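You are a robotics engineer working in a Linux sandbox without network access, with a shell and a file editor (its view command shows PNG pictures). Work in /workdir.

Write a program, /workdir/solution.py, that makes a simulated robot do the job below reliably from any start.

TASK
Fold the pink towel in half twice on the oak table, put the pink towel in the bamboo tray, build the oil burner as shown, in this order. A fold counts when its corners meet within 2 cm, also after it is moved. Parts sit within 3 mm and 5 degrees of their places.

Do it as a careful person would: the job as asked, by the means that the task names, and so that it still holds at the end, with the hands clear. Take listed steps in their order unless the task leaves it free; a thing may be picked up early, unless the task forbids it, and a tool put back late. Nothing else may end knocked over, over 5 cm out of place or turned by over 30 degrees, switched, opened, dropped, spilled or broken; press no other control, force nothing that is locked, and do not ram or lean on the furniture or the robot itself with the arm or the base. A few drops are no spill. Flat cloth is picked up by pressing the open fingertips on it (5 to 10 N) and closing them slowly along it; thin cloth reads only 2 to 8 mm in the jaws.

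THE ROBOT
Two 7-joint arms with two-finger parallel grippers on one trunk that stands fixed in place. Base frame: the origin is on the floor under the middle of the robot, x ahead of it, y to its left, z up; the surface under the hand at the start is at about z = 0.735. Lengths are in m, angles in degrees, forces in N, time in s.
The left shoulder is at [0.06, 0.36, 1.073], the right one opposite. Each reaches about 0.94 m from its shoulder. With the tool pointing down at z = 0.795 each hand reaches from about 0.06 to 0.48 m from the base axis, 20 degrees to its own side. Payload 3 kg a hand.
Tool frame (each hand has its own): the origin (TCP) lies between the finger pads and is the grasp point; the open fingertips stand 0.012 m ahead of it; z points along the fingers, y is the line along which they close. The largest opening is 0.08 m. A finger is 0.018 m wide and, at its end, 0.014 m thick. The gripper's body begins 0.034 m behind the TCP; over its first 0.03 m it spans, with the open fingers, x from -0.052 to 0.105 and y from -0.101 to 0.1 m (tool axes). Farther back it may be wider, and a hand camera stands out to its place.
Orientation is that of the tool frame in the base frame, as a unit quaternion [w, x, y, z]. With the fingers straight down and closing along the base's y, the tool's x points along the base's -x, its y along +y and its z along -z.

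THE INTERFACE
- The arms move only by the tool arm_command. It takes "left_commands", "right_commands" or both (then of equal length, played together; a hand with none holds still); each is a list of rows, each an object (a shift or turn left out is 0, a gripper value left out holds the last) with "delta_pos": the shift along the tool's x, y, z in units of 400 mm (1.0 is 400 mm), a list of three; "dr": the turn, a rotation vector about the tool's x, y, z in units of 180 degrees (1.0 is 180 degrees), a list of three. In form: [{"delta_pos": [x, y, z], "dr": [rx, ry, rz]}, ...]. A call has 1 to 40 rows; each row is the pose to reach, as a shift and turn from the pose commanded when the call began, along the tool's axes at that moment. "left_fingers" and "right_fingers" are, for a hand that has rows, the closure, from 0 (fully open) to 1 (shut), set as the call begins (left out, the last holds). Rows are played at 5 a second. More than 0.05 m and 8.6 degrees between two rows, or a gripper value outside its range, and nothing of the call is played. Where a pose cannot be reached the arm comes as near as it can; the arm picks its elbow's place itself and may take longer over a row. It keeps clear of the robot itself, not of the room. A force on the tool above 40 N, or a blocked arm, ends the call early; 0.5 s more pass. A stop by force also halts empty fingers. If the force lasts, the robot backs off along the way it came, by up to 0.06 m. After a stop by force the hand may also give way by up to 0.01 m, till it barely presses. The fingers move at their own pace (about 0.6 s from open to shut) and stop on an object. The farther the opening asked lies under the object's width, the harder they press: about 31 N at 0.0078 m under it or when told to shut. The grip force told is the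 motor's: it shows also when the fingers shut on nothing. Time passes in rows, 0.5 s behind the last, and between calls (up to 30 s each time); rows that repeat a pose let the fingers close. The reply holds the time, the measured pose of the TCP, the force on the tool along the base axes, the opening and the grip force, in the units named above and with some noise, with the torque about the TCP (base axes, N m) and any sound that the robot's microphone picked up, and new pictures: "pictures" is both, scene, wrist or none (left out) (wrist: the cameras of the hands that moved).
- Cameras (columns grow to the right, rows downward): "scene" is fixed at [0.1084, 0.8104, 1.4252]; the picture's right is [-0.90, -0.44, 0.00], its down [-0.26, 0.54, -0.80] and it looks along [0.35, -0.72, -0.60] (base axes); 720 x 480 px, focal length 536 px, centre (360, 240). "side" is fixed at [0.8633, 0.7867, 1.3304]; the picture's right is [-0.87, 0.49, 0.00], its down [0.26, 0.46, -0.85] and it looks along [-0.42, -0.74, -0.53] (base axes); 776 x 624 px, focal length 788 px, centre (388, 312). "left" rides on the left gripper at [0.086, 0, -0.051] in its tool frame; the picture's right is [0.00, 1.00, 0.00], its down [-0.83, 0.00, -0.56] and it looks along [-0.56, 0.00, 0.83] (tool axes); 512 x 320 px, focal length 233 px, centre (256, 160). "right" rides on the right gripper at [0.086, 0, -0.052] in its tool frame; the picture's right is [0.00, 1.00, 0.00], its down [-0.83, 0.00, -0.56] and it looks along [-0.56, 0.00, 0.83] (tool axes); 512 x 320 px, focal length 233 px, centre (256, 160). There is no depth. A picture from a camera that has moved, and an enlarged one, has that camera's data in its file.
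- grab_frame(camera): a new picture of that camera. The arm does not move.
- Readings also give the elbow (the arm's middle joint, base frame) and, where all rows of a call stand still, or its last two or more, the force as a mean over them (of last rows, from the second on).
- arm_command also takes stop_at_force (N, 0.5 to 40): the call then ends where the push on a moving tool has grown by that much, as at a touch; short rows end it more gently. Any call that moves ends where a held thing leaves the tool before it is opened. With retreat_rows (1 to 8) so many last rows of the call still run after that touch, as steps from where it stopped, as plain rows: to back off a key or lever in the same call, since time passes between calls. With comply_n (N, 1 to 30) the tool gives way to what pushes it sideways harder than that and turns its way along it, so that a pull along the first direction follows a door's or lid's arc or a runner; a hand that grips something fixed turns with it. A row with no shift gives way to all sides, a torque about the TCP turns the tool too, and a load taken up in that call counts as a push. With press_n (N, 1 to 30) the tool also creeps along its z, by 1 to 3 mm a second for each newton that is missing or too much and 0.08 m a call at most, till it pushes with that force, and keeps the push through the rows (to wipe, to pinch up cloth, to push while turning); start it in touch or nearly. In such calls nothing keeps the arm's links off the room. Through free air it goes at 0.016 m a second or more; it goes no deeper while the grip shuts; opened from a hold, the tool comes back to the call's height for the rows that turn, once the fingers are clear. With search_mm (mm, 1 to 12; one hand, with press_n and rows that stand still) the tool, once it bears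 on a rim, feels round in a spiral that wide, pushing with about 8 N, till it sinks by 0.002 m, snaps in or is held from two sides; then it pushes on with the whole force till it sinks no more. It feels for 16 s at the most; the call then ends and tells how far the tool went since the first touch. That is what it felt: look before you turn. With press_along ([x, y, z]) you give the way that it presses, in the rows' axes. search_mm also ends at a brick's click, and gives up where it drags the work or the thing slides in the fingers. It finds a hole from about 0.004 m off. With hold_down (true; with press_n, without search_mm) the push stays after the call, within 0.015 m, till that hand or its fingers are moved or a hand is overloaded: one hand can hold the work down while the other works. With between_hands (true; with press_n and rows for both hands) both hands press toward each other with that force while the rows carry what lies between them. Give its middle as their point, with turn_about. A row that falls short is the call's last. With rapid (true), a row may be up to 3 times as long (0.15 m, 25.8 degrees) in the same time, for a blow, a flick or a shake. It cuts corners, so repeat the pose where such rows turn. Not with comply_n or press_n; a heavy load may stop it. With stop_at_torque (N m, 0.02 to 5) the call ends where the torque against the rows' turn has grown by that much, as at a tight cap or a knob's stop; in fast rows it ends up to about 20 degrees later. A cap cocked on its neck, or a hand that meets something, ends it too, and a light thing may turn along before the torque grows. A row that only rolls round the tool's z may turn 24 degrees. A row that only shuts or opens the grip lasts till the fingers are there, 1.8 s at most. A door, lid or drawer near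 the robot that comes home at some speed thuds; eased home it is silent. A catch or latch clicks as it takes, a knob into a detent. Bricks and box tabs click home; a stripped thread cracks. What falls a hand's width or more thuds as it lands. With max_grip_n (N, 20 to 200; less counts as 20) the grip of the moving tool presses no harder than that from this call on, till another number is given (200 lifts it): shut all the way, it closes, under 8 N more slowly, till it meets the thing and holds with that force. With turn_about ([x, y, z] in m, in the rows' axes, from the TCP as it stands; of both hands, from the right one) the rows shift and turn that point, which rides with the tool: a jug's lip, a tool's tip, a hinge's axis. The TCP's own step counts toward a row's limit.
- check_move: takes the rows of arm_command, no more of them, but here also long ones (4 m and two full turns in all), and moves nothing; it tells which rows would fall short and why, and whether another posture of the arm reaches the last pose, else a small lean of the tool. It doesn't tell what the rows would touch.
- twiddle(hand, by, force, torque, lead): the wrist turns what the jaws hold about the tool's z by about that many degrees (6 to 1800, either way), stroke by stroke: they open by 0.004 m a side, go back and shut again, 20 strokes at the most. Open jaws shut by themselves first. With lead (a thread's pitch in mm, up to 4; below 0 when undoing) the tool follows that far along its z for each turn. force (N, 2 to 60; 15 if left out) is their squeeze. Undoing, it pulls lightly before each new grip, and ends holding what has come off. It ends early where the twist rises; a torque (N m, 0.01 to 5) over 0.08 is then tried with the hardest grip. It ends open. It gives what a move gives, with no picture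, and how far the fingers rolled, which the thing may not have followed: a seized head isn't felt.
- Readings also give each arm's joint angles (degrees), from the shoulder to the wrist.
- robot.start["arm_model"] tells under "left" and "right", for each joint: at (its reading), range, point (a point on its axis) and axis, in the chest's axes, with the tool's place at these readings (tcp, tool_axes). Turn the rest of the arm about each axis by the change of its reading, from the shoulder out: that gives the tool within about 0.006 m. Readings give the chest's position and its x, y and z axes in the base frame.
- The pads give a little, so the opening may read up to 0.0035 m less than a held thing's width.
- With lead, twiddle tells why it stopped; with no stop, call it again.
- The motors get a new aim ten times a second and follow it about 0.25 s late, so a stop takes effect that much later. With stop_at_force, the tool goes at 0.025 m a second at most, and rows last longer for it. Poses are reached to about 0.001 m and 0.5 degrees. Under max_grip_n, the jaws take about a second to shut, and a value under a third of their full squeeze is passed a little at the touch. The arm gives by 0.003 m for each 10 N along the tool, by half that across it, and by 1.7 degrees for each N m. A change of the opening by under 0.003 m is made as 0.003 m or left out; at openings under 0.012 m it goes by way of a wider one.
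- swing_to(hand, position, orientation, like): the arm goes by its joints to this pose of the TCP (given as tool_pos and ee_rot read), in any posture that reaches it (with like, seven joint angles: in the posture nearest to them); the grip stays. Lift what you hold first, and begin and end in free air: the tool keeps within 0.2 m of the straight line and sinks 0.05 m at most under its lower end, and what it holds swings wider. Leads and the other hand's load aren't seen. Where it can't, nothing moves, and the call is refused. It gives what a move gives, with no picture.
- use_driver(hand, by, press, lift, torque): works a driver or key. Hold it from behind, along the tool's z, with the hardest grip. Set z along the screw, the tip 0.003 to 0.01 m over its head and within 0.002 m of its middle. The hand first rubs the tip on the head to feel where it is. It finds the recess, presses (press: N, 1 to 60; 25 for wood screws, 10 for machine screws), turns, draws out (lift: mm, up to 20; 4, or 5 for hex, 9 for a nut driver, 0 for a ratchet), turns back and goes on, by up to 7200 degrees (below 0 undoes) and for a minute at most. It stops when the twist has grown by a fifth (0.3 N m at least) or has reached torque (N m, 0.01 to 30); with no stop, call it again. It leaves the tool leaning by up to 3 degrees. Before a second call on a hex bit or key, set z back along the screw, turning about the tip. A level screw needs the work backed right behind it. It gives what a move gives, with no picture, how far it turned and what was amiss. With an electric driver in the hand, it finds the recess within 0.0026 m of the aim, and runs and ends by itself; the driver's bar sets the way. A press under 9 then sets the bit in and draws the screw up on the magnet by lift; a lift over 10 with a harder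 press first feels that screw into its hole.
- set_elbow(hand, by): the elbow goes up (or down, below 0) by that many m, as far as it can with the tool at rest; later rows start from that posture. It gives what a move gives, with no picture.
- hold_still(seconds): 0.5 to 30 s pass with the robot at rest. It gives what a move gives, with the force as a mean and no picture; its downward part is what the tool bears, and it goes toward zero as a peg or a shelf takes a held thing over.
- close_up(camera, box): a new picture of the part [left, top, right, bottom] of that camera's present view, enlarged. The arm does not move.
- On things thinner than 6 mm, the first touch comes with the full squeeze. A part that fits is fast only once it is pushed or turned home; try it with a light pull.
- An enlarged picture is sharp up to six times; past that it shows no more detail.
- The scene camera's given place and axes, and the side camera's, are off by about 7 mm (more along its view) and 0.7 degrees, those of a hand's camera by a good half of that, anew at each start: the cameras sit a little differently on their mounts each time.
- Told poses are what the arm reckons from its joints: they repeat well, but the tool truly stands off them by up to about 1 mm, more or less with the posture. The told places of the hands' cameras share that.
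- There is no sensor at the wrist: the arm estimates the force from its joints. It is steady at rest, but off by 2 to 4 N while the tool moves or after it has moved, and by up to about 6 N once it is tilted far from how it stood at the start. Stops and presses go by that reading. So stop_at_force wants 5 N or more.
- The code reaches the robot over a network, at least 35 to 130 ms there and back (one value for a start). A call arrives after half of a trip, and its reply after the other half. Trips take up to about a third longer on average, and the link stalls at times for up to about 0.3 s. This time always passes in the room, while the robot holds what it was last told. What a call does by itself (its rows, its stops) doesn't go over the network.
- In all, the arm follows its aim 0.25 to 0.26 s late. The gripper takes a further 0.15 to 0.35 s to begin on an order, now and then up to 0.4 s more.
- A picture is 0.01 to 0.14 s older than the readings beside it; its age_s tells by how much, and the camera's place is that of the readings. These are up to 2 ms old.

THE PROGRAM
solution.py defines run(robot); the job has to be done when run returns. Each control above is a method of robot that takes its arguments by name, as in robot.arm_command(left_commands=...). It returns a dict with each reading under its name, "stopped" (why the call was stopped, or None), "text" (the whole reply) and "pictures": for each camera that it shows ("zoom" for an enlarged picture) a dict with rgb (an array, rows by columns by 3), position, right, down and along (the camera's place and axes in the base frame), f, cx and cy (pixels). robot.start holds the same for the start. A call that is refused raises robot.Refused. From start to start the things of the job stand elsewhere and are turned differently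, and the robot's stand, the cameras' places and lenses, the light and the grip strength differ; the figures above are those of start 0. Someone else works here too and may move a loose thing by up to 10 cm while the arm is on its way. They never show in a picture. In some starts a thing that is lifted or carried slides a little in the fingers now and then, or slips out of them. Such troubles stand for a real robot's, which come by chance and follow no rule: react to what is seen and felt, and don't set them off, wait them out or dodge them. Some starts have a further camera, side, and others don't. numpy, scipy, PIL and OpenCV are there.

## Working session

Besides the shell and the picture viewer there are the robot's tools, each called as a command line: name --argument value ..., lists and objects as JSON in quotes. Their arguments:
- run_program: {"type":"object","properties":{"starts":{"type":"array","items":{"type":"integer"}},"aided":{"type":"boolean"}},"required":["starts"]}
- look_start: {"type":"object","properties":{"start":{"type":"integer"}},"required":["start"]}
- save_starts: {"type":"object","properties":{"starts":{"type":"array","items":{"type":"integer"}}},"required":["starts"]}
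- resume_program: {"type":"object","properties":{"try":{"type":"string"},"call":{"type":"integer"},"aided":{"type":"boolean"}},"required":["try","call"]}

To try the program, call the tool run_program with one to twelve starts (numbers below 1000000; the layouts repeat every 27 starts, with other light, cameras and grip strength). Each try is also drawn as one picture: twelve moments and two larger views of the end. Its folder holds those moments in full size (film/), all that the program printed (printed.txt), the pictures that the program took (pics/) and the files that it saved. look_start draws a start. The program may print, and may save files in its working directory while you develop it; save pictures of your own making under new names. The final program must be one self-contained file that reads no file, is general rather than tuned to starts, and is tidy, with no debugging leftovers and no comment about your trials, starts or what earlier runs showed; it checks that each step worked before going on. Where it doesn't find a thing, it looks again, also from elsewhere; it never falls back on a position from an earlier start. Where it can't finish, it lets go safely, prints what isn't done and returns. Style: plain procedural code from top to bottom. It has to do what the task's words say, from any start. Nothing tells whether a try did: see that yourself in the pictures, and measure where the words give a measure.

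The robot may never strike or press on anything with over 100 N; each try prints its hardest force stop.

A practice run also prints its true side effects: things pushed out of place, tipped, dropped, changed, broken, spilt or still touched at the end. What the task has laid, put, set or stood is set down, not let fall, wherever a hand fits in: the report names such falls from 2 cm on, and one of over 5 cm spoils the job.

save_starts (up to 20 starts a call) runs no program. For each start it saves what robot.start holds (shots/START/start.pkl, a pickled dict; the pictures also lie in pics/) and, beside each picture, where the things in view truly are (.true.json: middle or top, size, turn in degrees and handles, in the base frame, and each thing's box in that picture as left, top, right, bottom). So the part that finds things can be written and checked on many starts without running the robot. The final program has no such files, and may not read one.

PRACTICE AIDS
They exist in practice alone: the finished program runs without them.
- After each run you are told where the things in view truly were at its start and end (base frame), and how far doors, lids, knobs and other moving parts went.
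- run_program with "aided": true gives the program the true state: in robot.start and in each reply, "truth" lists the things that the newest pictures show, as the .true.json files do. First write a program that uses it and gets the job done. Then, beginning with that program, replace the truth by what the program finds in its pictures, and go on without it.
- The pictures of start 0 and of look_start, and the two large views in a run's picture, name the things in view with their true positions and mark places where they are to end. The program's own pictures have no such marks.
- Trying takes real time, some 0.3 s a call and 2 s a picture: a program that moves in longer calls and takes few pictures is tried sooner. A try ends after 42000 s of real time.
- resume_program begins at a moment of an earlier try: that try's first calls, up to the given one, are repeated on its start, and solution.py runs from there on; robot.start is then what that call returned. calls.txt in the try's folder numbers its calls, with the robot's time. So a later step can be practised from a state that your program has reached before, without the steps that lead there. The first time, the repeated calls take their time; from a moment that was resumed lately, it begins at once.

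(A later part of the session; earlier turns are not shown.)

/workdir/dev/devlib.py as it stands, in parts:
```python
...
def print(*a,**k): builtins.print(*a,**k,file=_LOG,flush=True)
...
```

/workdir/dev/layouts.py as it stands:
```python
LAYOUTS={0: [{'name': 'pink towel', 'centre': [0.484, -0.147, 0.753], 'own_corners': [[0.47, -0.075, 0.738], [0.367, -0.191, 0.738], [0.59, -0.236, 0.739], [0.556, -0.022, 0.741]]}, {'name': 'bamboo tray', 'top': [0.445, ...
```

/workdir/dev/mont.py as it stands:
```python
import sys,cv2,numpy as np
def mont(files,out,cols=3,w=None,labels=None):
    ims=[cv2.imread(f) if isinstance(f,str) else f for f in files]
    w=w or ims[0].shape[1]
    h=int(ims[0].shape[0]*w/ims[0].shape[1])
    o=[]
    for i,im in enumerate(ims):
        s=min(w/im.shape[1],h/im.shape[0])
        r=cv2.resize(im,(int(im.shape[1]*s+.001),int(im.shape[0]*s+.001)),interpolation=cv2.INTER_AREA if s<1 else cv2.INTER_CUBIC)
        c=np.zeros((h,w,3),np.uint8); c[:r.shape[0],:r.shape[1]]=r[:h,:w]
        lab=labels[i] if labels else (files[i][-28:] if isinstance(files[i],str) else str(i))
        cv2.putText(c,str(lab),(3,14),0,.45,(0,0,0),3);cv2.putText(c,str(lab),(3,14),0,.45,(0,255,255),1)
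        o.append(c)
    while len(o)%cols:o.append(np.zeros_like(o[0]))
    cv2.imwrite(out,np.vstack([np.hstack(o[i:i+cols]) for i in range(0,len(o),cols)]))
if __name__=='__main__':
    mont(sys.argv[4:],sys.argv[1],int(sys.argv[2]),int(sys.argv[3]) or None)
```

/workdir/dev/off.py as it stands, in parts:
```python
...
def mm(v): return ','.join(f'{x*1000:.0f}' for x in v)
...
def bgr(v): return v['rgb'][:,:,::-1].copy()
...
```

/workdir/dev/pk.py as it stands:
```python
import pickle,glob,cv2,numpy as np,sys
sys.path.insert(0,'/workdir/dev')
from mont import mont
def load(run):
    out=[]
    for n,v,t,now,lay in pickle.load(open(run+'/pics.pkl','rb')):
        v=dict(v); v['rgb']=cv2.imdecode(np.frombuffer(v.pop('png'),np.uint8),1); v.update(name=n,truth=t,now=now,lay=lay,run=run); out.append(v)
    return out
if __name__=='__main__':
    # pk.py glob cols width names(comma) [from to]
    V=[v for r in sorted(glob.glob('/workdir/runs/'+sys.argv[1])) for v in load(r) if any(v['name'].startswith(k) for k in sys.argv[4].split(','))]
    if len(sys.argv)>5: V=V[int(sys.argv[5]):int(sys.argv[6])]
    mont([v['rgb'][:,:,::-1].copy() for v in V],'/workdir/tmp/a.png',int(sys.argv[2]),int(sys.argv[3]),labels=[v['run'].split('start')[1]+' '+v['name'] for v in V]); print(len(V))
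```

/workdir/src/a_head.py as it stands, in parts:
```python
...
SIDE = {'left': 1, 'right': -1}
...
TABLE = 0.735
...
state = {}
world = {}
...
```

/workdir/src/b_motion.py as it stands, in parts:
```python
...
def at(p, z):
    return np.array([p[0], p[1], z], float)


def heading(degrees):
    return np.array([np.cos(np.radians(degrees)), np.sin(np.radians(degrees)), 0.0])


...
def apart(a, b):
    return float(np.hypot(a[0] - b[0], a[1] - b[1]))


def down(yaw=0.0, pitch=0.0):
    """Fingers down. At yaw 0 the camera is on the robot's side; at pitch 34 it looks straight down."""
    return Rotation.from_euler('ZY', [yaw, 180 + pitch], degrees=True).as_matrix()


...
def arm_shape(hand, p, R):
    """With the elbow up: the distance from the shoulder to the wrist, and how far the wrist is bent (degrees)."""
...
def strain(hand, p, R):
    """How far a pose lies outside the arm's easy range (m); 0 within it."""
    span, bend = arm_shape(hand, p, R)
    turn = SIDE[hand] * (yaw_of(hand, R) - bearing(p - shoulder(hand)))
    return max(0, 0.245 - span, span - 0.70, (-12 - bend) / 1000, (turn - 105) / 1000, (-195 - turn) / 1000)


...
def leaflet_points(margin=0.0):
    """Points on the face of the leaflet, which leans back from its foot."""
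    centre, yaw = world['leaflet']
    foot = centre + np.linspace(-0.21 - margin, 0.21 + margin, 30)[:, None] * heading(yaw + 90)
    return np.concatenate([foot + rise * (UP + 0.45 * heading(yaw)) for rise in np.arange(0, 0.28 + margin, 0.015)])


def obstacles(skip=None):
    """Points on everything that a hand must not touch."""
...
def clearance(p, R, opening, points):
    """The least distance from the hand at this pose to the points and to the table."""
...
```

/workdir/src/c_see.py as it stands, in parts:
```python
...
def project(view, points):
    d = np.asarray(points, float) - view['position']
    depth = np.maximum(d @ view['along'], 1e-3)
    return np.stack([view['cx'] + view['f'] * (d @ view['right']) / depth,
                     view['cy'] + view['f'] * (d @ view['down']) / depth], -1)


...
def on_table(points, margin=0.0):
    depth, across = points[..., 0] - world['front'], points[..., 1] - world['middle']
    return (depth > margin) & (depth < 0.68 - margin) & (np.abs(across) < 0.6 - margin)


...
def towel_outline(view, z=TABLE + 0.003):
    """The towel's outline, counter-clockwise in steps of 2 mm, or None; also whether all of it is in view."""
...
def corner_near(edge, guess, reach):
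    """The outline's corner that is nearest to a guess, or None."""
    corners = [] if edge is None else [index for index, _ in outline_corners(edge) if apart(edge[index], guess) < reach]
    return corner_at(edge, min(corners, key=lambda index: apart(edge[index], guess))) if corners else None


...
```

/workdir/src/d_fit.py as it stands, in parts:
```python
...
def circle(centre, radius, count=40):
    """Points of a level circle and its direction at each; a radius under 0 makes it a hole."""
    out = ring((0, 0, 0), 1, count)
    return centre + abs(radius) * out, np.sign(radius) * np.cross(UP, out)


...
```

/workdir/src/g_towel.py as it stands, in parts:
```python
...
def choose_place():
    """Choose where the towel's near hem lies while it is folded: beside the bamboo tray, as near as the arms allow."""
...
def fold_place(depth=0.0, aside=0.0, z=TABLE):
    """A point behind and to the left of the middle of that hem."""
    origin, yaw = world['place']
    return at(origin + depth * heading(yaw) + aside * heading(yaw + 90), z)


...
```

```bash
cd /workdir; python3 dev/tt.py '064*' 800
```

```text
== 064_start23 
@47 S.34 BB255 T300 
@78 S.81 PB378 !F40@97 b8.5 T361 
@112 S.87 PP394 !slip@123 T365 1r(32) b6.9 T407 Ul 1l(5) T222 1r(1) T480 <l:.73,.04 2,2> 1l(1) T346 
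@230 S.86 PB402 e3.0 T363 
@265 S.88 PP403 !slip@275 T365 @296 BEF L 23,-21,19 R 21,-10,38 
@307 STR L -8,-17 R 1,-5 [418,154 .94] !slip@315 D71/14 e7.5 @322 BEF 1,-4,13 21,22,66 32,41,63 hand 82,35 
@326 PAC spread 29 : -0,-5 18,-21 24,-15 [211,160 .92] b10.4 m1.0 
@344 TRA spread 195 : -97,-153 -94,-171 -86,-165 [253,170 .75] 
@355 S.28 1r(133) 
@359 S.28 1r(127) 
@363 S.28 1r(38) b14.2 m1.2 
@388 S.18 1r(48) 
@393 S.18 1r(49) 
@397 S.18 1r(48) 
@401 S.18 1r(48) 
@405 S.18 1r(41) 
@409 S.18 1r(43) 
@413 S.18 1r(49) 
END t 835.7 calls 419
== 064_start25 
@45 S.31 BB256 !F40@49 b0.0 
@78 S.34 BB267 b0.0 T310 
@127 S.62 -P400 1r(20) 1l(11) b8.0 T434 <r:.87,.80 3,140> 1r(59) b7.3 T382 1l(3) T480 <l:.77,.50 0,2> 1l(2) T479 <r:.01,.79 2,78> 1r(77) b7.7 m1.5 T458 <l:.04,.69 2,55> 1l(7) b8.5 T388 
@276 S.35 1l(59) b13.0 
@305 S.2 1l(81) !F40@315 b19.0 1r(42) b8.5 T313 1l(11) T404 1r(3) T480 <r:.11,.28 2,1> 1r(3) T347 
@401 S.39 1r(10) 1l(4) !F40@424 T480 <l:.18,.08 2,1> 1l(3) T358 
@458 S.77 -P404 1l(70) 1r(86) b9.0 T437 <l:.71,.06 1,4> 1l(3) T472 <r:.16,.87 50,1> 1r(9) T419 <l:.73,.10 2,2> 1l(2) b3.0 T414 1r(4) T480 <r:.24,.83 2,2> 1r(2) b6.5 T352 
@592 S.36 1r(14) 
@596 S.36 1r(15) 
@600 S.36 1r(15) 
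END t 1302.6 calls 603
== 064_start26 
@37 S.33 BB192 1l(3) 1r(1) T480 <r:.86,.06 2,2> 1r(1) T480 <l:.84,.06 1,3> 1l(1) T349 
@117 S.85 PP401 !slip@128 T364 @149 BEF L 20,-12,23 R 22,-11,39 
@158 STR L -8,-10 R 4,-4 [417,153 .95] e7.4 D71/14 m1.1 @174 BEF 5,-5,15 23,4,65 47,56,64 hand 87,29 
@177 PAC spread 33 : 3,-4 19,-27 26,-18 [211,161 .91] b13.7 m1.2 m1.5 
@195 TRA spread 45 : -4,-26 3,-45 9,-41 [211,159 .91] 
END t 382.7 calls 196
== 064_start28 !slip@51 
@75 S.34 -B256 1r(32) b9.6 1l(1) T480 <r:.15,.66 2,3> 1r(1) T359 
@127 S.88 PP400 !slip@137 e0.0 m1.1 T356 @172 BEF L 20,-18,23 R 15,4,14 
@184 STR L 2,-8 R 7,5 [406,154 .96] e9.6 D70/12 @199 BEF 8,6,19 11,68,47 21,83,34 hand 68,46 
@202 PAC spread 10 : 6,5 4,-5 -1,4 [210,156 .94] b9.6 
@220 TRA spread 14 : 2,8 -4,-5 -10,7 [208,160 .93] 
END t 426.3 calls 222
== 064_start35 
@58 S.33 BB259 T295 
@87 S.83 PB389 T360 
@122 S.0 PP399 !slip@136 T357 @159 BEF L 21,-20,22 R 21,-2,17 
@171 STR L -4,-10 R 9,-3 [413,153 .96] e10.4 D71/14 @187 BEF 9,-3,8 18,55,53 29,75,34 hand 84,40 
@190 PAC spread 18 : 9,-2 15,-11 17,-5 [207,159 .93] b11.9 m1.2 
@208 TRA spread 172 : -110,-123 -111,-131 -104,-132 [234,156 .85] 
@211 S.26 1r(7) b7.9 
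@237 S.22 1r(133) 
@259 S.23 1r(95) 
@265 S.23 1r(64) b8.6 1l(8) !MEET@281 m17.6 !MEET@282 m6.6 !MEET@283 m10.1 !MEET@284 m10.0 !MEET@285 m10.0 !MEET@286 m10.0 !MEET@287 m10.0 !MEET@288 m10.0 !MEET@289 m10.0 !MEET@290 m10.0 !MEET@291 m10.0 !MEET@292 m10.0 !MEET@293 m10.0 !MEET@294 m10.0 !MEET@295 m10.0 !MEET@296 m10.0 !MEET@297 m144.4 Ul !MEET@299 m20.3 !MEET@304 m168.3 !MEET@305 m10.0 !MEET@306 m10.0 !MEET@307 m10.0 !MEET@308 m10.0 !MEET
== 064_start37 
@58 S.75 -B403 1l(34) 
@71 S.75 -B404 --425 1l(34) m1.1 
@86 S.75 -B405 1l(37) 
@100 S.75 -B402 1l(37) 
@113 S.75 -B405 1l(35) 
@127 S.75 -B404 --427 1l(34) 
@141 S.75 -B403 --428 1l(34) m1.1 
@155 S.75 -B403 1l(33) 
@167 S.75 -B402 --426 1l(34) 
@179 S.75 -B404 1l(34) b3.0 !slip@196 
Not done: the towel could not be folded 
END t 360.9 calls 200
== 064_start38 
@47 S.33 BB259 T293 
@76 S.86 PP396 T367 @111 BEF L 21,-11,38 R 31,-5,37 
@123 STR L -1,-16 R 14,-6 [423,154 .95] D71/14 @139 BEF 14,-10,15 38,-6,48 65,80,33 hand 97,27 
@142 PAC spread 40 : 14,-10 35,-20 16,-2 [214,162 .93] b11.2 
@159 TRA spread 40 : 19,-4 39,9 0,-1 [203,160 .93] 
END t 309.0 calls 160
== 064_start42 
@36 S.34 BB255 T307 
@65 S.93 PP397 T362 @96 BEF L 6,-16,14 R 26,-2,36 
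@106 STR L 1,-14 R 7,-5 [413,154 .96] D71/14 @121 BEF 9,-3,13 29,7,49 47,64,65 hand 92,31 
@124 PAC spread 32 : 8,-3 28,-16 15,1 [212,159 .95] b10.1 m1.1 
@141 TRA spread 200 : -120,-153 -106,-170 -111,-148 [237,158 .84] 
@143 S.27 1r(111) 
@147 S.27 1r(109) 
@151 S.27 1r(109) 
@155 S.27 1r(110) 
@159 S.27 1r(26) 
@163 S.27 1r(110) 
@167 S.27 1r(110) 
@171 S.27 1r(109) 
@176 S.27 1r(26) 
@182 S.27 1r(109) 
END t 355.2 calls 185
```

```bash
cd /workdir; grep -hE "half|top |spot D" runs/064_start{23,26,28,35,38,42}/log.txt | cut -c1-170; grep -h -B1 -A1 "left the tool" runs/064_start{23,26,28,35}/log.txt | cut -c1-170 | head -24; python3 dev/g4.py strip 064_start23 064_start26 064_start28 064_start35 064_start38 064_start42; cat dev/g4.py | head -30
```

```text
  half ['-4,205 err -0,-1', '-16,-191 err -5,-1']
  spot D 71 room 14  r shift 1,-2 (0.2)   [@315 stopped in row 2 (right hand): the held thing left the tool]
  top 1,4 rim gap 43
  half ['8,210 err -3,-0', '-19,-185 err -3,1']
  spot D 71 room 14  r shift 1,-0 (0.2) @167 edge gap 7.4 z 752
  top 1,8 rim gap 43
  half ['10,220 err -3,1', '-15,-178 err -3,0']
  spot D 70 room 12  r shift 1,-3 (0.3) @193 edge gap 9.6 z 752
  top 2,3 rim gap 43
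  half ['2,217 err -3,2', '-23,-180 err -3,1']
  spot D 71 room 14  r shift -0,-1 (0.3) @181 edge gap 10.4 z 752
  top -0,13 rim gap 43
  half ['39,215 err -22,1', '-3,-176 err -4,2']
  spot D 82 room 6  r shift 1,-5 (1.8) @551 edge gap 11.2 z 752
  top 7,3 rim gap 43
  half ['-18,193 err -2,1', '-19,-204 err -2,-1']
  spot D 71 room 14  r shift 1,1 (0.4) @133 edge gap 5.7 z 753
  top 22,13 rim gap 43
  half ['7,193 err -2,2', '-6,-203 err -0,1']
  spot D 71 room 14  r shift 1,2 (0.3) @115 edge gap 6.2 z 753
  top 22,4 rim gap 43
  hem 2.64 -23,175 27,-216 len 394 q 0.90 0.68 PP
  l shift 2,-3 (0.2)    l [27, 27, 11, 143, -58, 11, 12]   [@123 stopped in row 2 (left hand): the held thing left the tool]
@125 edge gap 3.5 z 752
  r shift -2,9 (0.7)   [@133 stopped in row 2 (right hand): the held thing left the tool]
@134 edge gap 4.8 z 752
  [@137 stopped in row 11 (right hand): the held thing left the tool]
  @137 taut 365 gaps 3.2,0.0
--
  hem 2.83 -11,201 12,-202 len 403 q 0.83 0.89 PP
  l shift 3,-5 (0.6)    l [17, 27, 16, 143, -66, 12, 8]   [@275 stopped in row 2 (left hand): the held thing left the tool]
@276 edge gap 5.1 z 752
  r shift -4,5 (0.9)   [@284 stopped in row 2 (right hand): the held thing left the tool]
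@285 edge gap 3.8 z 752
--
  box 418,154 fill 0.94
  spot D 71 room 14  r shift 1,-2 (0.2)   [@315 stopped in row 2 (right hand): the held thing left the tool]
@316 edge gap 7.5 z 753
--
  hem 2.87 8,202 18,-198 len 401 q 0.95 0.99 PP
  l shift -0,-2 (0.5)   [@128 stopped in row 2 (left hand): the held thing left the tool]
@129 edge gap 4.1 z 752
--
@18 parts [0.94 0.99 0.74 0.73 0.83 0.73 0.67]
@21 bottle l yaws -40,-40 pitch -0 dz -0.7 @33 bottle l yaws -40,-50 pitch 10 dz 0.3 @44 dish l yaws -40,-120 pitch -0   [@51 stopped in row 5 (left hand): the held thing
7
# g4.py name glob... : top-down crops with the true corners
exec(open('/workdir/dev/off.py').read())
exec(open('/workdir/src/g_towel.py').read())
import sys
name=sys.argv[1]; ims=[];lab=[]
for g in sys.argv[2:]:
  for r in sorted(glob.glob('/workdir/runs/'+g)):
    for v in load(r):
        if v['name']!=('packet' if name=='tray' else name): continue
        t=[x for x in v['truth'] or [] if x['name']=='pink towel']
        if not t: continue
        world.update(v['lay']['world']); c=np.array(t[0]['centre']); tr=abs(c[1]-world['bamboo'][0][1])<.1
        if name!='strip' and tr!=(name=='tray'): continue
        W,H=(0.46,0.21) if name=='strip' else (0.27,0.22); yaw=world['place'][1]+(90 if tr else 0); z=.742 if name=='strip' else .757
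        a,b=np.meshgrid(np.arange(W/2,-W/2,-.0008),np.arange(H/2,-H/2,-.0008)); G=at(c,z)+a[...,None]*heading(yaw+90)+b[...,None]*heading(yaw)
        im=np.nan_to_num(sample(v['rgb'].astype(np.float32),project(v,G))).astype(np.uint8)[:,:,::-1].copy()
        for k,p in enumerate(sorted(t[0]['own_corners'],key=lambda p:p[2])):
            q=locate(v,project(v,p),z)-c; cv2.circle(im,(int((W/2-q@heading(yaw+90))/.0008),int((H/2-q@heading(yaw))/.0008)),2,[(0,0,0),(255,0,0),(0,160,0),(255,255,255)][k],-1)
        ims.append(im); lab.append(r.split('/')[-1].replace('_start','/')+f" @{v['lay']['call']}")
n=3 if name=='strip' else 5
print(len(ims)); mont(ims[:20],'/workdir/tmp/a.png',n,ims[0].shape[1],labels=lab)
```

View /workdir/tmp/a.png

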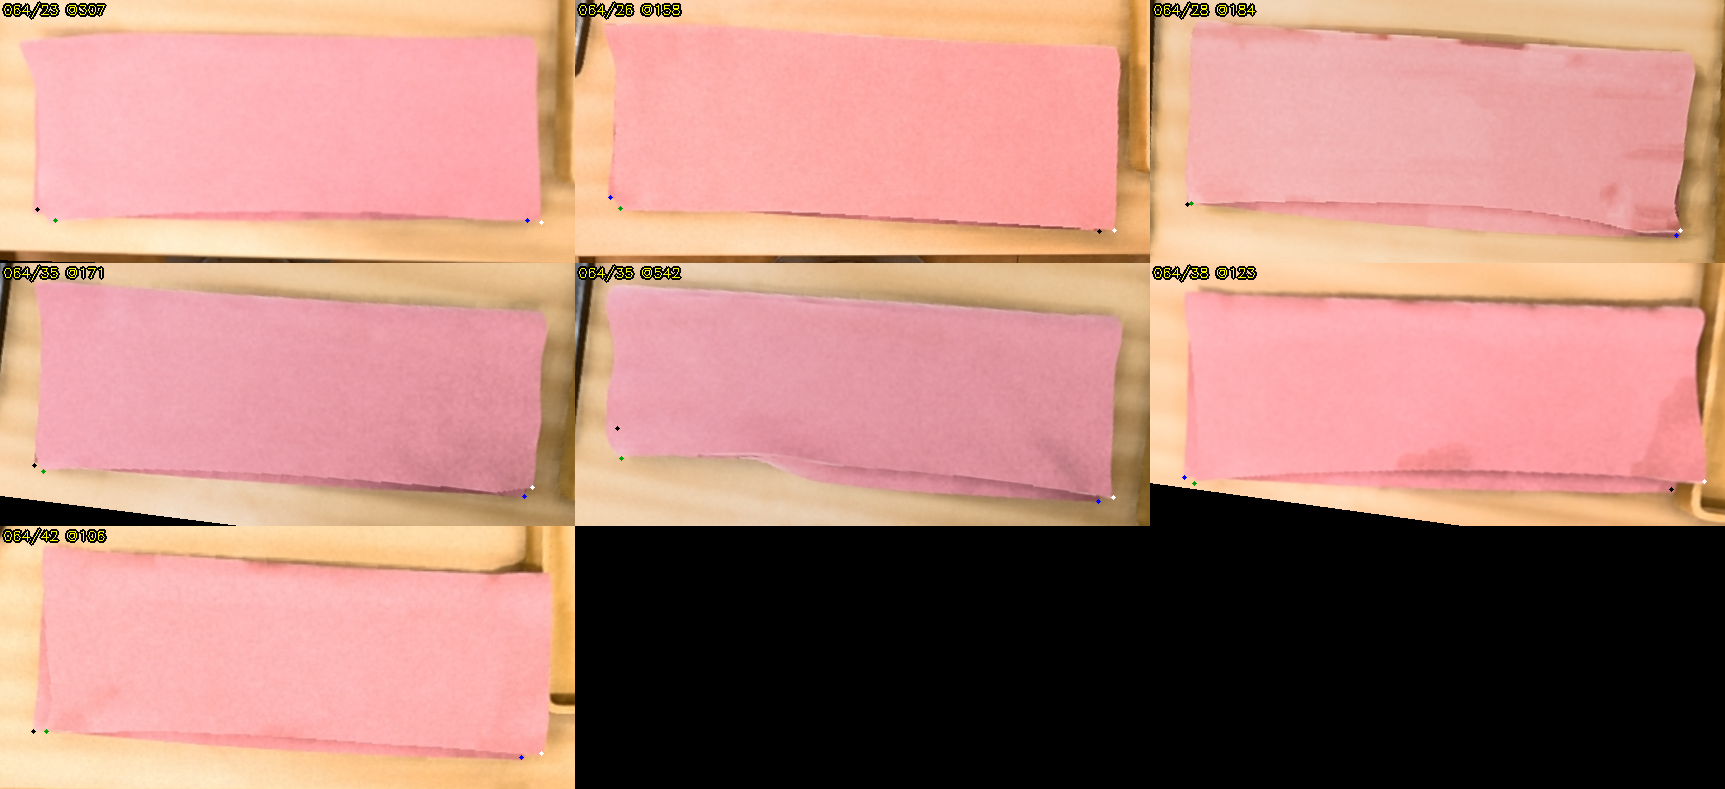

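```bash
cd /workdir && cat > dev/g10.py <<'E'
# g10.py name cols half glob... : crops round each true corner group in view
exec(open('/workdir/dev/off.py').read())
name,cols,half=sys.argv[1],int(sys.argv[2]),int(sys.argv[3]); ims=[];lab=[]
for g in sys.argv[4:]:
  for r in sorted(glob.glob('/workdir/runs/'+g)):
    for v in load(r):
        if v['name'] not in name.split(','): continue
        t=[x for x in v['truth'] or [] if x['name']=='pink towel']
        if not t: continue
        c=np.array(sorted(t[0]['own_corners'],key=lambda p:p[2])); k=c[np.argmin(c[:,1]*-SIDE[v['hand']])]
        u=np.round(project(v,k)).astype(int); im=np.pad(bgr(v),((300,300),(300,300),(0,0)))
        if (u<-100).any() or (u>(600,420)).any(): continue
        im=cv2.resize(im[u[1]+300-half:u[1]+300+half,u[0]+300-half:u[0]+300+half],(240,240),interpolation=cv2.INTER_CUBIC)
        for j,p in enumerate(c): cv2.circle(im,tuple(((project(v,p)-u+half)*120/half).astype(int).tolist()),2,[(0,0,0),(255,0,0),(0,160,0),(255,255,255)][j],-1)
        ims.append(im); lab.append(r.split('start')[1]+v['hand'][0]+' '+v['name']+' z'+mm([p[2]-TABLE for p in c if apart(p,k)<.06]))
print(len(ims)); mont(ims[:28],'/workdir/tmp/a.png',cols,240,labels=lab)
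E
python3 dev/g10.py after1,top 6 60 064_start23 064_start26 064_start28 064_start35 064_start38 064_start42
```

```text
21
```

View /workdir/tmp/a.png

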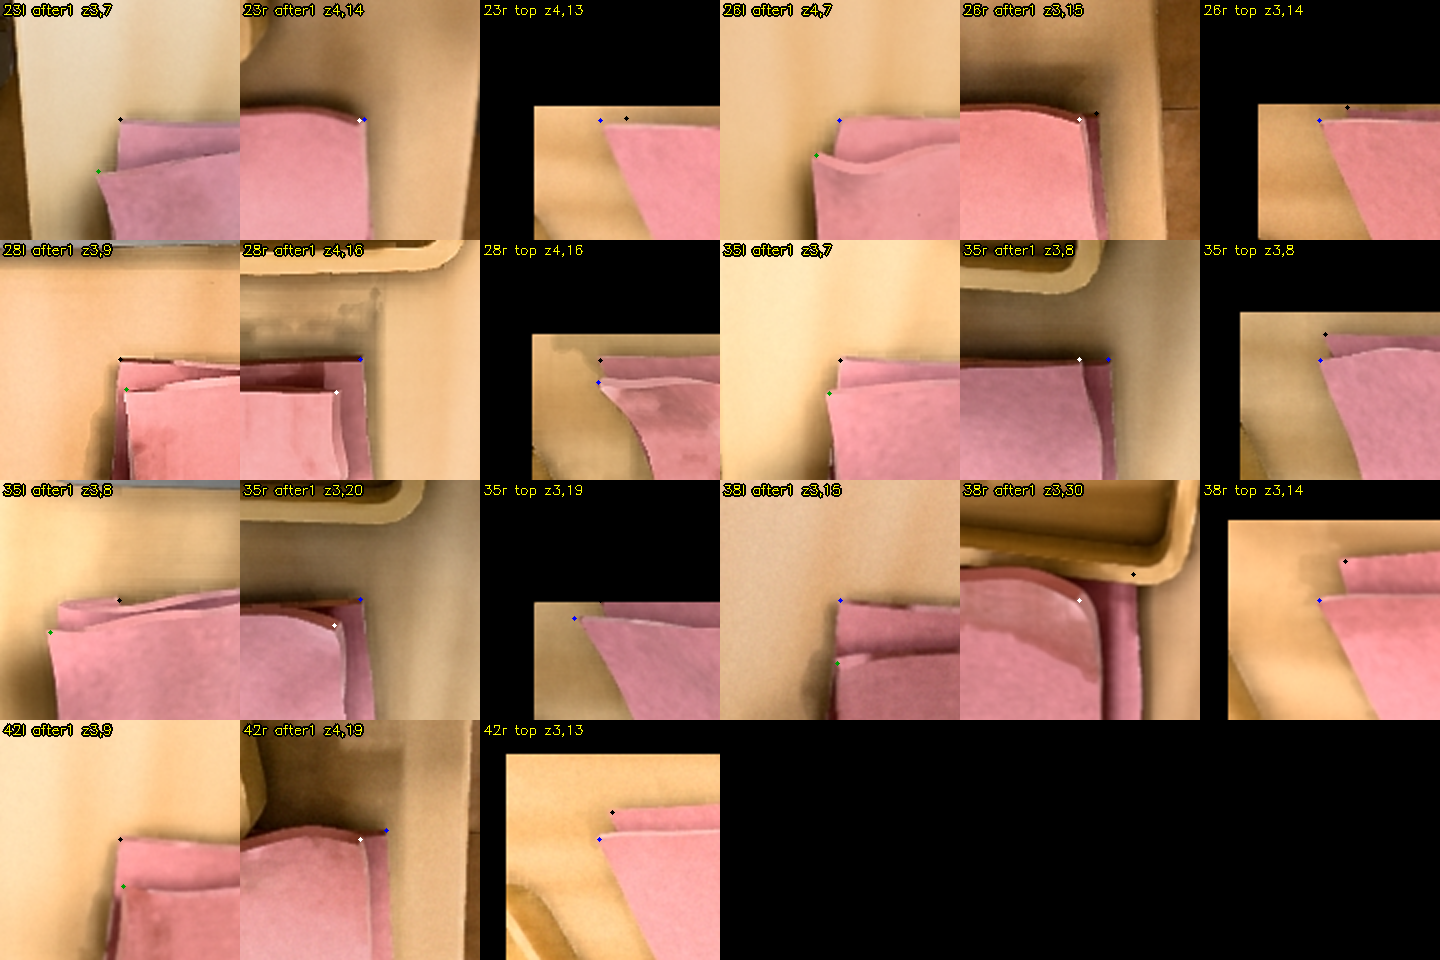

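```bash
cd /workdir && head -22 runs/064_start37/log.txt | cut -c1-250; python3 - <<'E'
import sys; sys.path.insert(0,'dev')
from pk import load
from mont import mont
I=[];L=[]
V=load('runs/064_start37')
for v in [v for v in V if v['name'] in('heap','spread','hover')][:4]: I.append(v['rgb'][:,:,::-1].copy()); L.append(f"37 {v['name']} @{v['lay']['call']}")
V=load('runs/064_start25')
for v in [v for v in V if v['name'] in('spread',)][:8]: I.append(v['rgb'][:,:,::-1].copy()); L.append(f"25 {v['name']} @{v['lay']['call']}")
mont(I,'tmp/a.png',4,400,labels=L)
E
```

```text
survey [0.84 0.94 0.83] layout 10 table -1,2 bamboo -1,1 leaflet 1,2
@18 parts [0.96 0.99 0.66 0.7  0.91 0.66 0.58]
@21 bottle l yaws -40,-40 pitch 10 dz 0.3 @33 tealight l yaws -40,-20 pitch -0 dz -0.6 @44 dish l yaws 10,-40 pitch -0 dz -0.1 @58 t=112.8 spread: open 0.75 315,345 66,84 278,-60 330,249
@60 t=115.1 spread: open 0.75 315,345 66,84 278,-60 330,249
@62 t=116.7 spread: open 0.75 315,345 66,84 278,-60 330,249
@64 t=118.0 spread: open 0.75 315,345 66,84 278,-60 330,249
  hem 0.52 326,397 95,66 len 403 q 0.20 0.74 -B
  @64 one l 95,66 dir 29 true 34
  l shift -6,-6 (6.1) @71 t=135.7 spread: open 0.75 315,345 66,84 278,-60 330,249
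@73 t=138.0 spread: open 0.75 315,345 66,84 278,-60 330,249
@75 t=139.4 spread: open 0.75 315,345 66,84 278,-60 330,249
@77 t=140.8 spread: open 0.75 315,345 66,84 278,-60 330,249
  hem 0.47 329,396 95,66 len 404 q 0.20 0.73 -B
  hem 0.39 280,-61 423,339 len 425 q 0.81 0.25 --
  @77 one l 95,66 dir 30 true 34
  @78 MISS 1.1 -2,-0,-4
  l shift -6,-6 (6.3) @86 t=158.7 spread: open 0.75 315,345 66,84 278,-60 330,249
@88 t=161.0 spread: open 0.75 315,345 66,84 278,-60 330,249
@90 t=162.4 spread: open 0.75 315,345 66,84 278,-60 330,249
@92 t=163.9 spread: open 0.75 315,345 66,84 278,-60 330,249
  hem 0.52 328,398 97,65 len 405 q 0.23 0.72 -B
  @92 one l 97,65 dir 29 true 37
```

View /workdir/tmp/a.png

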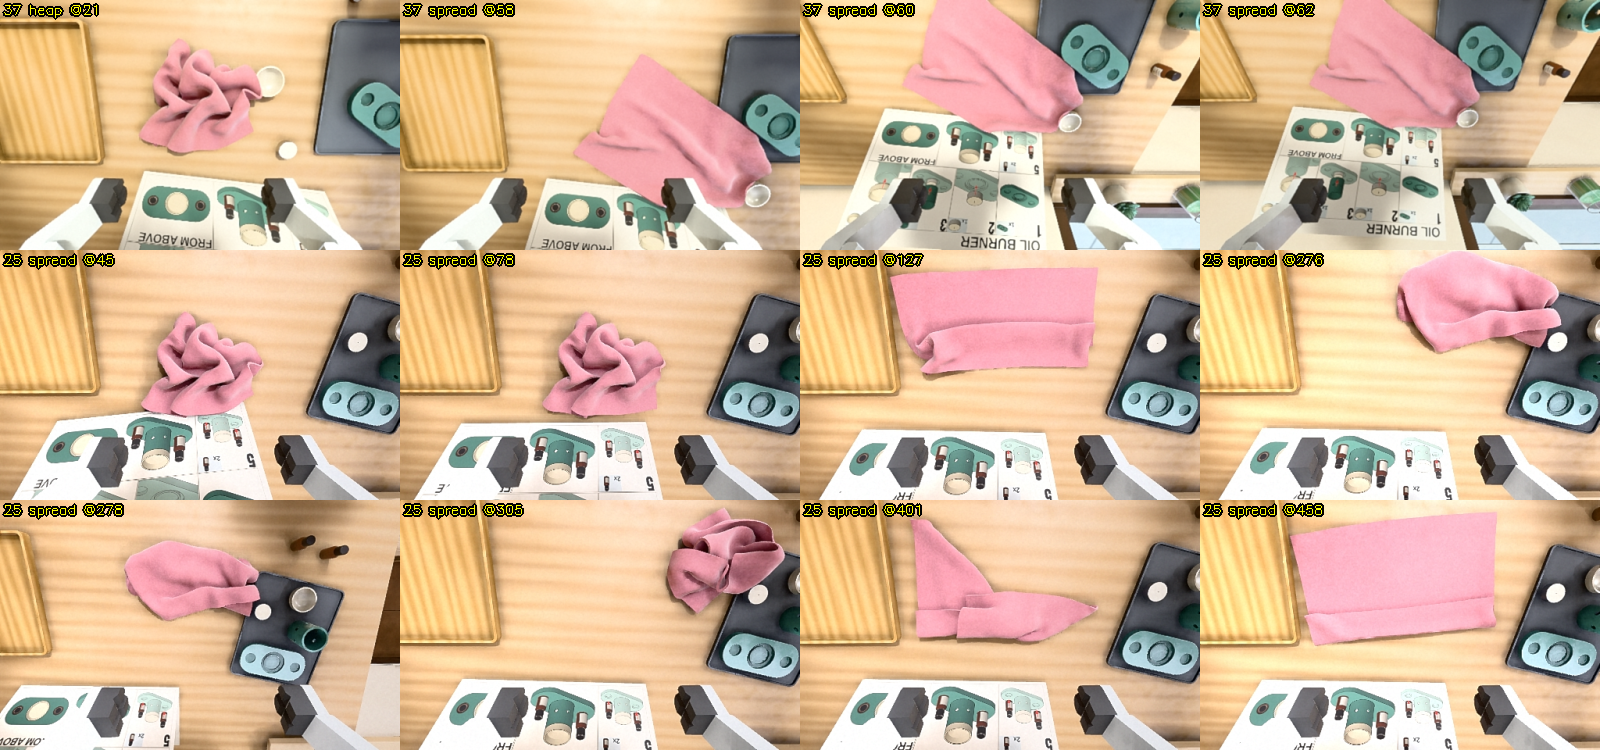

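```bash
cd /workdir && grep -E "spread: open 0.[6-9]|  hem" runs/064_start25/log.txt | cut -c1-150; cat > dev/g11.py <<'E'
import glob,re,numpy as np
# landing of the spread hem after each kind of hold
for r in sorted(glob.glob('/workdir/runs/058*')+glob.glob('/workdir/runs/064*')):
    o=[];T=None
    for l in open(r+'/log.txt'):
        if m:=re.search(r'taut (\d+)',l): T=m[1]
        if (m:=re.search(r'spread: open 0\.[6-9]\d* (.*)',l)) and T:
            c=np.array([[int(x) for x in p.split(',')] for p in m[1].split()]); n=c[np.argsort(c[:,0])[:2]]; n=n[np.argsort(-n[:,1])]
            o.append(f'T{T}:{n[0,0]},{n[0,1]}/{n[1,0]},{n[1,1]}'); T=None
    print(r.split('/')[-1],*o)
E
python3 dev/g11.py; python3 - <<'E'
exec(open('/workdir/dev/off.py').read()); exec(open('/workdir/src/g_towel.py').read())
seen=set()
for n,L in LAYOUTS.items():
    b=[t for t in L if t['name']=='bamboo tray'][0]; b=np.array(b.get('top') or b['centre']); world.update(bamboo=(at(b,.755),0),front=b[0]-.2,middle=b[1]+.345); choose_place()
    lf=[t for t in L if t['name']=='oil burner leaflet']
    if lf: t=lf[0]; world['leaflet']=(at(np.array(t['centre'])-.0965*heading(t['yaw']+90),TABLE),t['yaw']+90)
    f=((leaflet_points()-fold_place())@heading(world['place'][1])).min() if lf else 0
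    print(n,f"f{world['front']*1000:.0f} m{world['middle']*1000:.0f} x{world['place'][0][0]*1000:.0f} y{world['place'][1]:.0f} L{f*1000:.0f}",end=' | ')
E
```

```text
  hem 2.02 276,-145 264,111 len 256 q 0.50 0.74 BB
  hem 2.08 276,-145 298,121 len 267 q 0.22 0.82 BB
@127 t=215.7 spread: open 0.62 12,195 12,-199 205,-158 203,187
  hem 3.03 13,195 6,-205 len 400 q 0.96 0.86 -P
@458 t=970.7 spread: open 0.77 1,193 26,-202 181,-195 160,196
  hem 2.98 2,195 21,-209 len 404 q 0.87 0.92 -P
058_start13 T357:10,210/1,-187
058_start2 T304:-23,172/38,-194 T361:12,210/7,-184
058_start3 T315:-8,175/56,-186
058_start4 T342:24,204/24,-190
058_start5 T315:1,192/33,-198 T359:3,206/7,-189 T328:22,225/-23,-169 T357:8,213/-26,-183 T366:7,211/2,-184 T372:-4,188/39,-207
058_start6 T326:-6,188/70,-163 T363:-3,212/-20,-183
064_start23 T300:-3,183/30,-189 T361:-21,172/26,-214 T346:1,202/15,-195 T363:-7,195/11,-204
064_start25 T310:12,195/12,-199 T358:1,193/26,-202
064_start26 T349:8,200/17,-196
064_start28 T359:14,208/0,-189
064_start35 T295:-4,189/21,-195 T337:-1,189/30,-207 T353:0,199/15,-199
064_start37
064_start38 T293:-8,190/11,-202
064_start42 T307:-16,179/1,-215
0 f245 m-90 x364 y7 L287 | 1 f245 m10 x340 y2 L326 | 2 f345 m-90 x378 y3 L331 | 3 f445 m-40 x470 y0 L0 | 4 f445 m-90 x470 y0 L403 | 5 f345 m-90 x378 y3 L405 | 6 f345 m-90 x378 y3 L384 | 7 f245 m10 x340 y2 L343 | 8 f295 m-40 x349 y7 L361 | 9 f295 m-90 x364 y7 L334 | 10 f345 m10 x370 y0 L342 | 11 f295 m-90 x364 y7 L304 | 12 f395 m-40 x420 y0 L357 | 13 f445 m-90 x470 y0 L0 | 14 f295 m60 x341 y-7 L371 | 15 f395 m-40 x420 y0 L422 | 16 f345 m-90 x378 y3 L393 | 17 f345 m-90 x378 y3 L338 | 18 f245 m-40 x349 y7 L296 | 19 f295 m-40 x349 y7 L365 | 20 f345 m-90 x378 y3 L341 | 21 f295 m-90 x364 y7 L328 | 22 f445 m-90 x470 y0 L0 | 23 f345 m-90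 x378 y3 L395 | 24 f245 m-90 x364 y7 L295 | 25 f245 m10 x340 y2 L277 | 26 f395 m-40 x420 y0 L352 | 
```

```bash
cd /workdir && cat > tmp/q.py <<'E'
exec(open('/workdir/dev/off.py').read()); exec(open('/workdir/src/g_towel.py').read())
v=[v for v in load('runs/064_start25') if v['name']=='spread' and v['lay']['call']==127][0]; world.update(v['lay']['world']); state['now']=v['now']
print([(p['kind'],mm(p['foot'])) for p in world['parts']],world['tray'],world['place'])
e=towel_outline(v)[0]; tip,a,b=corner_near(e,fold_place(0,.197),.05); pts=obstacles(); R=down(world['place'][1]-90); p=at(tip+.02*a+.012*b,.752)
print(mm(p),on_table(p),strain('left',at(p,.79),R),arm_shape('left',at(p,.79),R),[clearance(p,R,o,pts) for o in(.05,.025,0)])
d=[clearance(p,R,.05,q[None]) for q in pts]; print(mm(pts[np.argmin(d)]))
E
python3 tmp/q.py; python3 - <<'E'
import sys; sys.path.insert(0,'/workdir/dev')
from layouts import LAYOUTS
print([(t['name'],t.get('centre')) for t in LAYOUTS[25] if 'tray' in t['name'] or 'bottle' in t['name']][:6])
E
```

```text
[('chimney', '536,409,739'), ('dish', '454,404,739'), ('tealight', '484,310,739'), ('bottle', '350,451,735'), ('bottle', '332,381,735')] [array([0.54 , 0.372, 0.744]), np.float64(-14.0)] (array([ 0.34016941, -0.013     ,  0.735     ]), np.float64(2.7465673730232063))
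356,163,752 True 0 (np.float64(0.2779884313953384), np.float64(7.0107011870442335)) [np.float64(0.0), np.float64(0.0), np.float64(0.0)]
302,189,795
[('bamboo tray', None), ('geranium oil bottle', [0.334, 0.38, 0.765]), ('geranium oil bottle', [0.352, 0.451, 0.765]), ('burner parts tray', [0.543, 0.373, 0.739])]
```

```bash
cd /workdir && head -3 runs/064_start25/log.txt | cut -c1-200; grep -h "^survey" runs/058*/log.txt runs/064*/log.txt | cut -c1-100; python3 dev/pk.py 064_start25 4 400 survey
```

```text
survey [0.82 0.63 0.88] layout 25 table -1,0 bamboo -1,-3 leaflet 6,-4
survey [0.73 0.62 0.86] layout 25 table -1,0 bamboo -1,-3 leaflet -350,516
@27 parts [0.98 0.98 0.85 0.88 0.85 0.78 0.66]
survey [0.91 0.94 0.64] layout 13 table 3,0 bamboo 1,1
survey [0.72 0.94 0.87] layout 2 table 1,-2 bamboo 1,-1 leaflet 0,-2
survey [0.88 0.88 0.74] layout 3 table 1,2 bamboo 3,1
survey [0.79 0.91 0.81] layout 4 table 1,-2 bamboo -1,1 leaflet 6,-3
survey [0.88 0.97 0.82] layout 5 table 1,2 bamboo 1,3 leaflet 2,-1
survey [0.88 0.93 0.75] layout 6 table 3,0 bamboo -1,1 leaflet 7,3
survey [0.75 0.97 0.84] layout 23 table 3,4 bamboo 1,5 leaflet 4,5
survey [0.82 0.63 0.88] layout 25 table -1,0 bamboo -1,-3 leaflet 6,-4
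survey [0.73 0.62 0.86] layout 25 table -1,0 bamboo -1,-3 leaflet -350,516
survey [0.92 0.74 0.8 ] layout 26 table 3,4 bamboo 1,3 leaflet 4,3
survey [0.83 0.96 0.74] layout 1 table 3,0 bamboo 1,1 leaflet 4,-4
survey [0.8  0.88 0.89] layout 8 table 1,0 bamboo 3,1 leaflet 2,-0
survey [0.84 0.94 0.83] layout 10 table -1,2 bamboo -1,1 leaflet 1,2
survey [0.84 0.97 0.88] layout 11 table 3,0 bamboo -1,-1 leaflet 2,0
survey [0.85 0.95 0.86] layout 15 table 1,0 bamboo 1,-1 leaflet 2,-4
22
```

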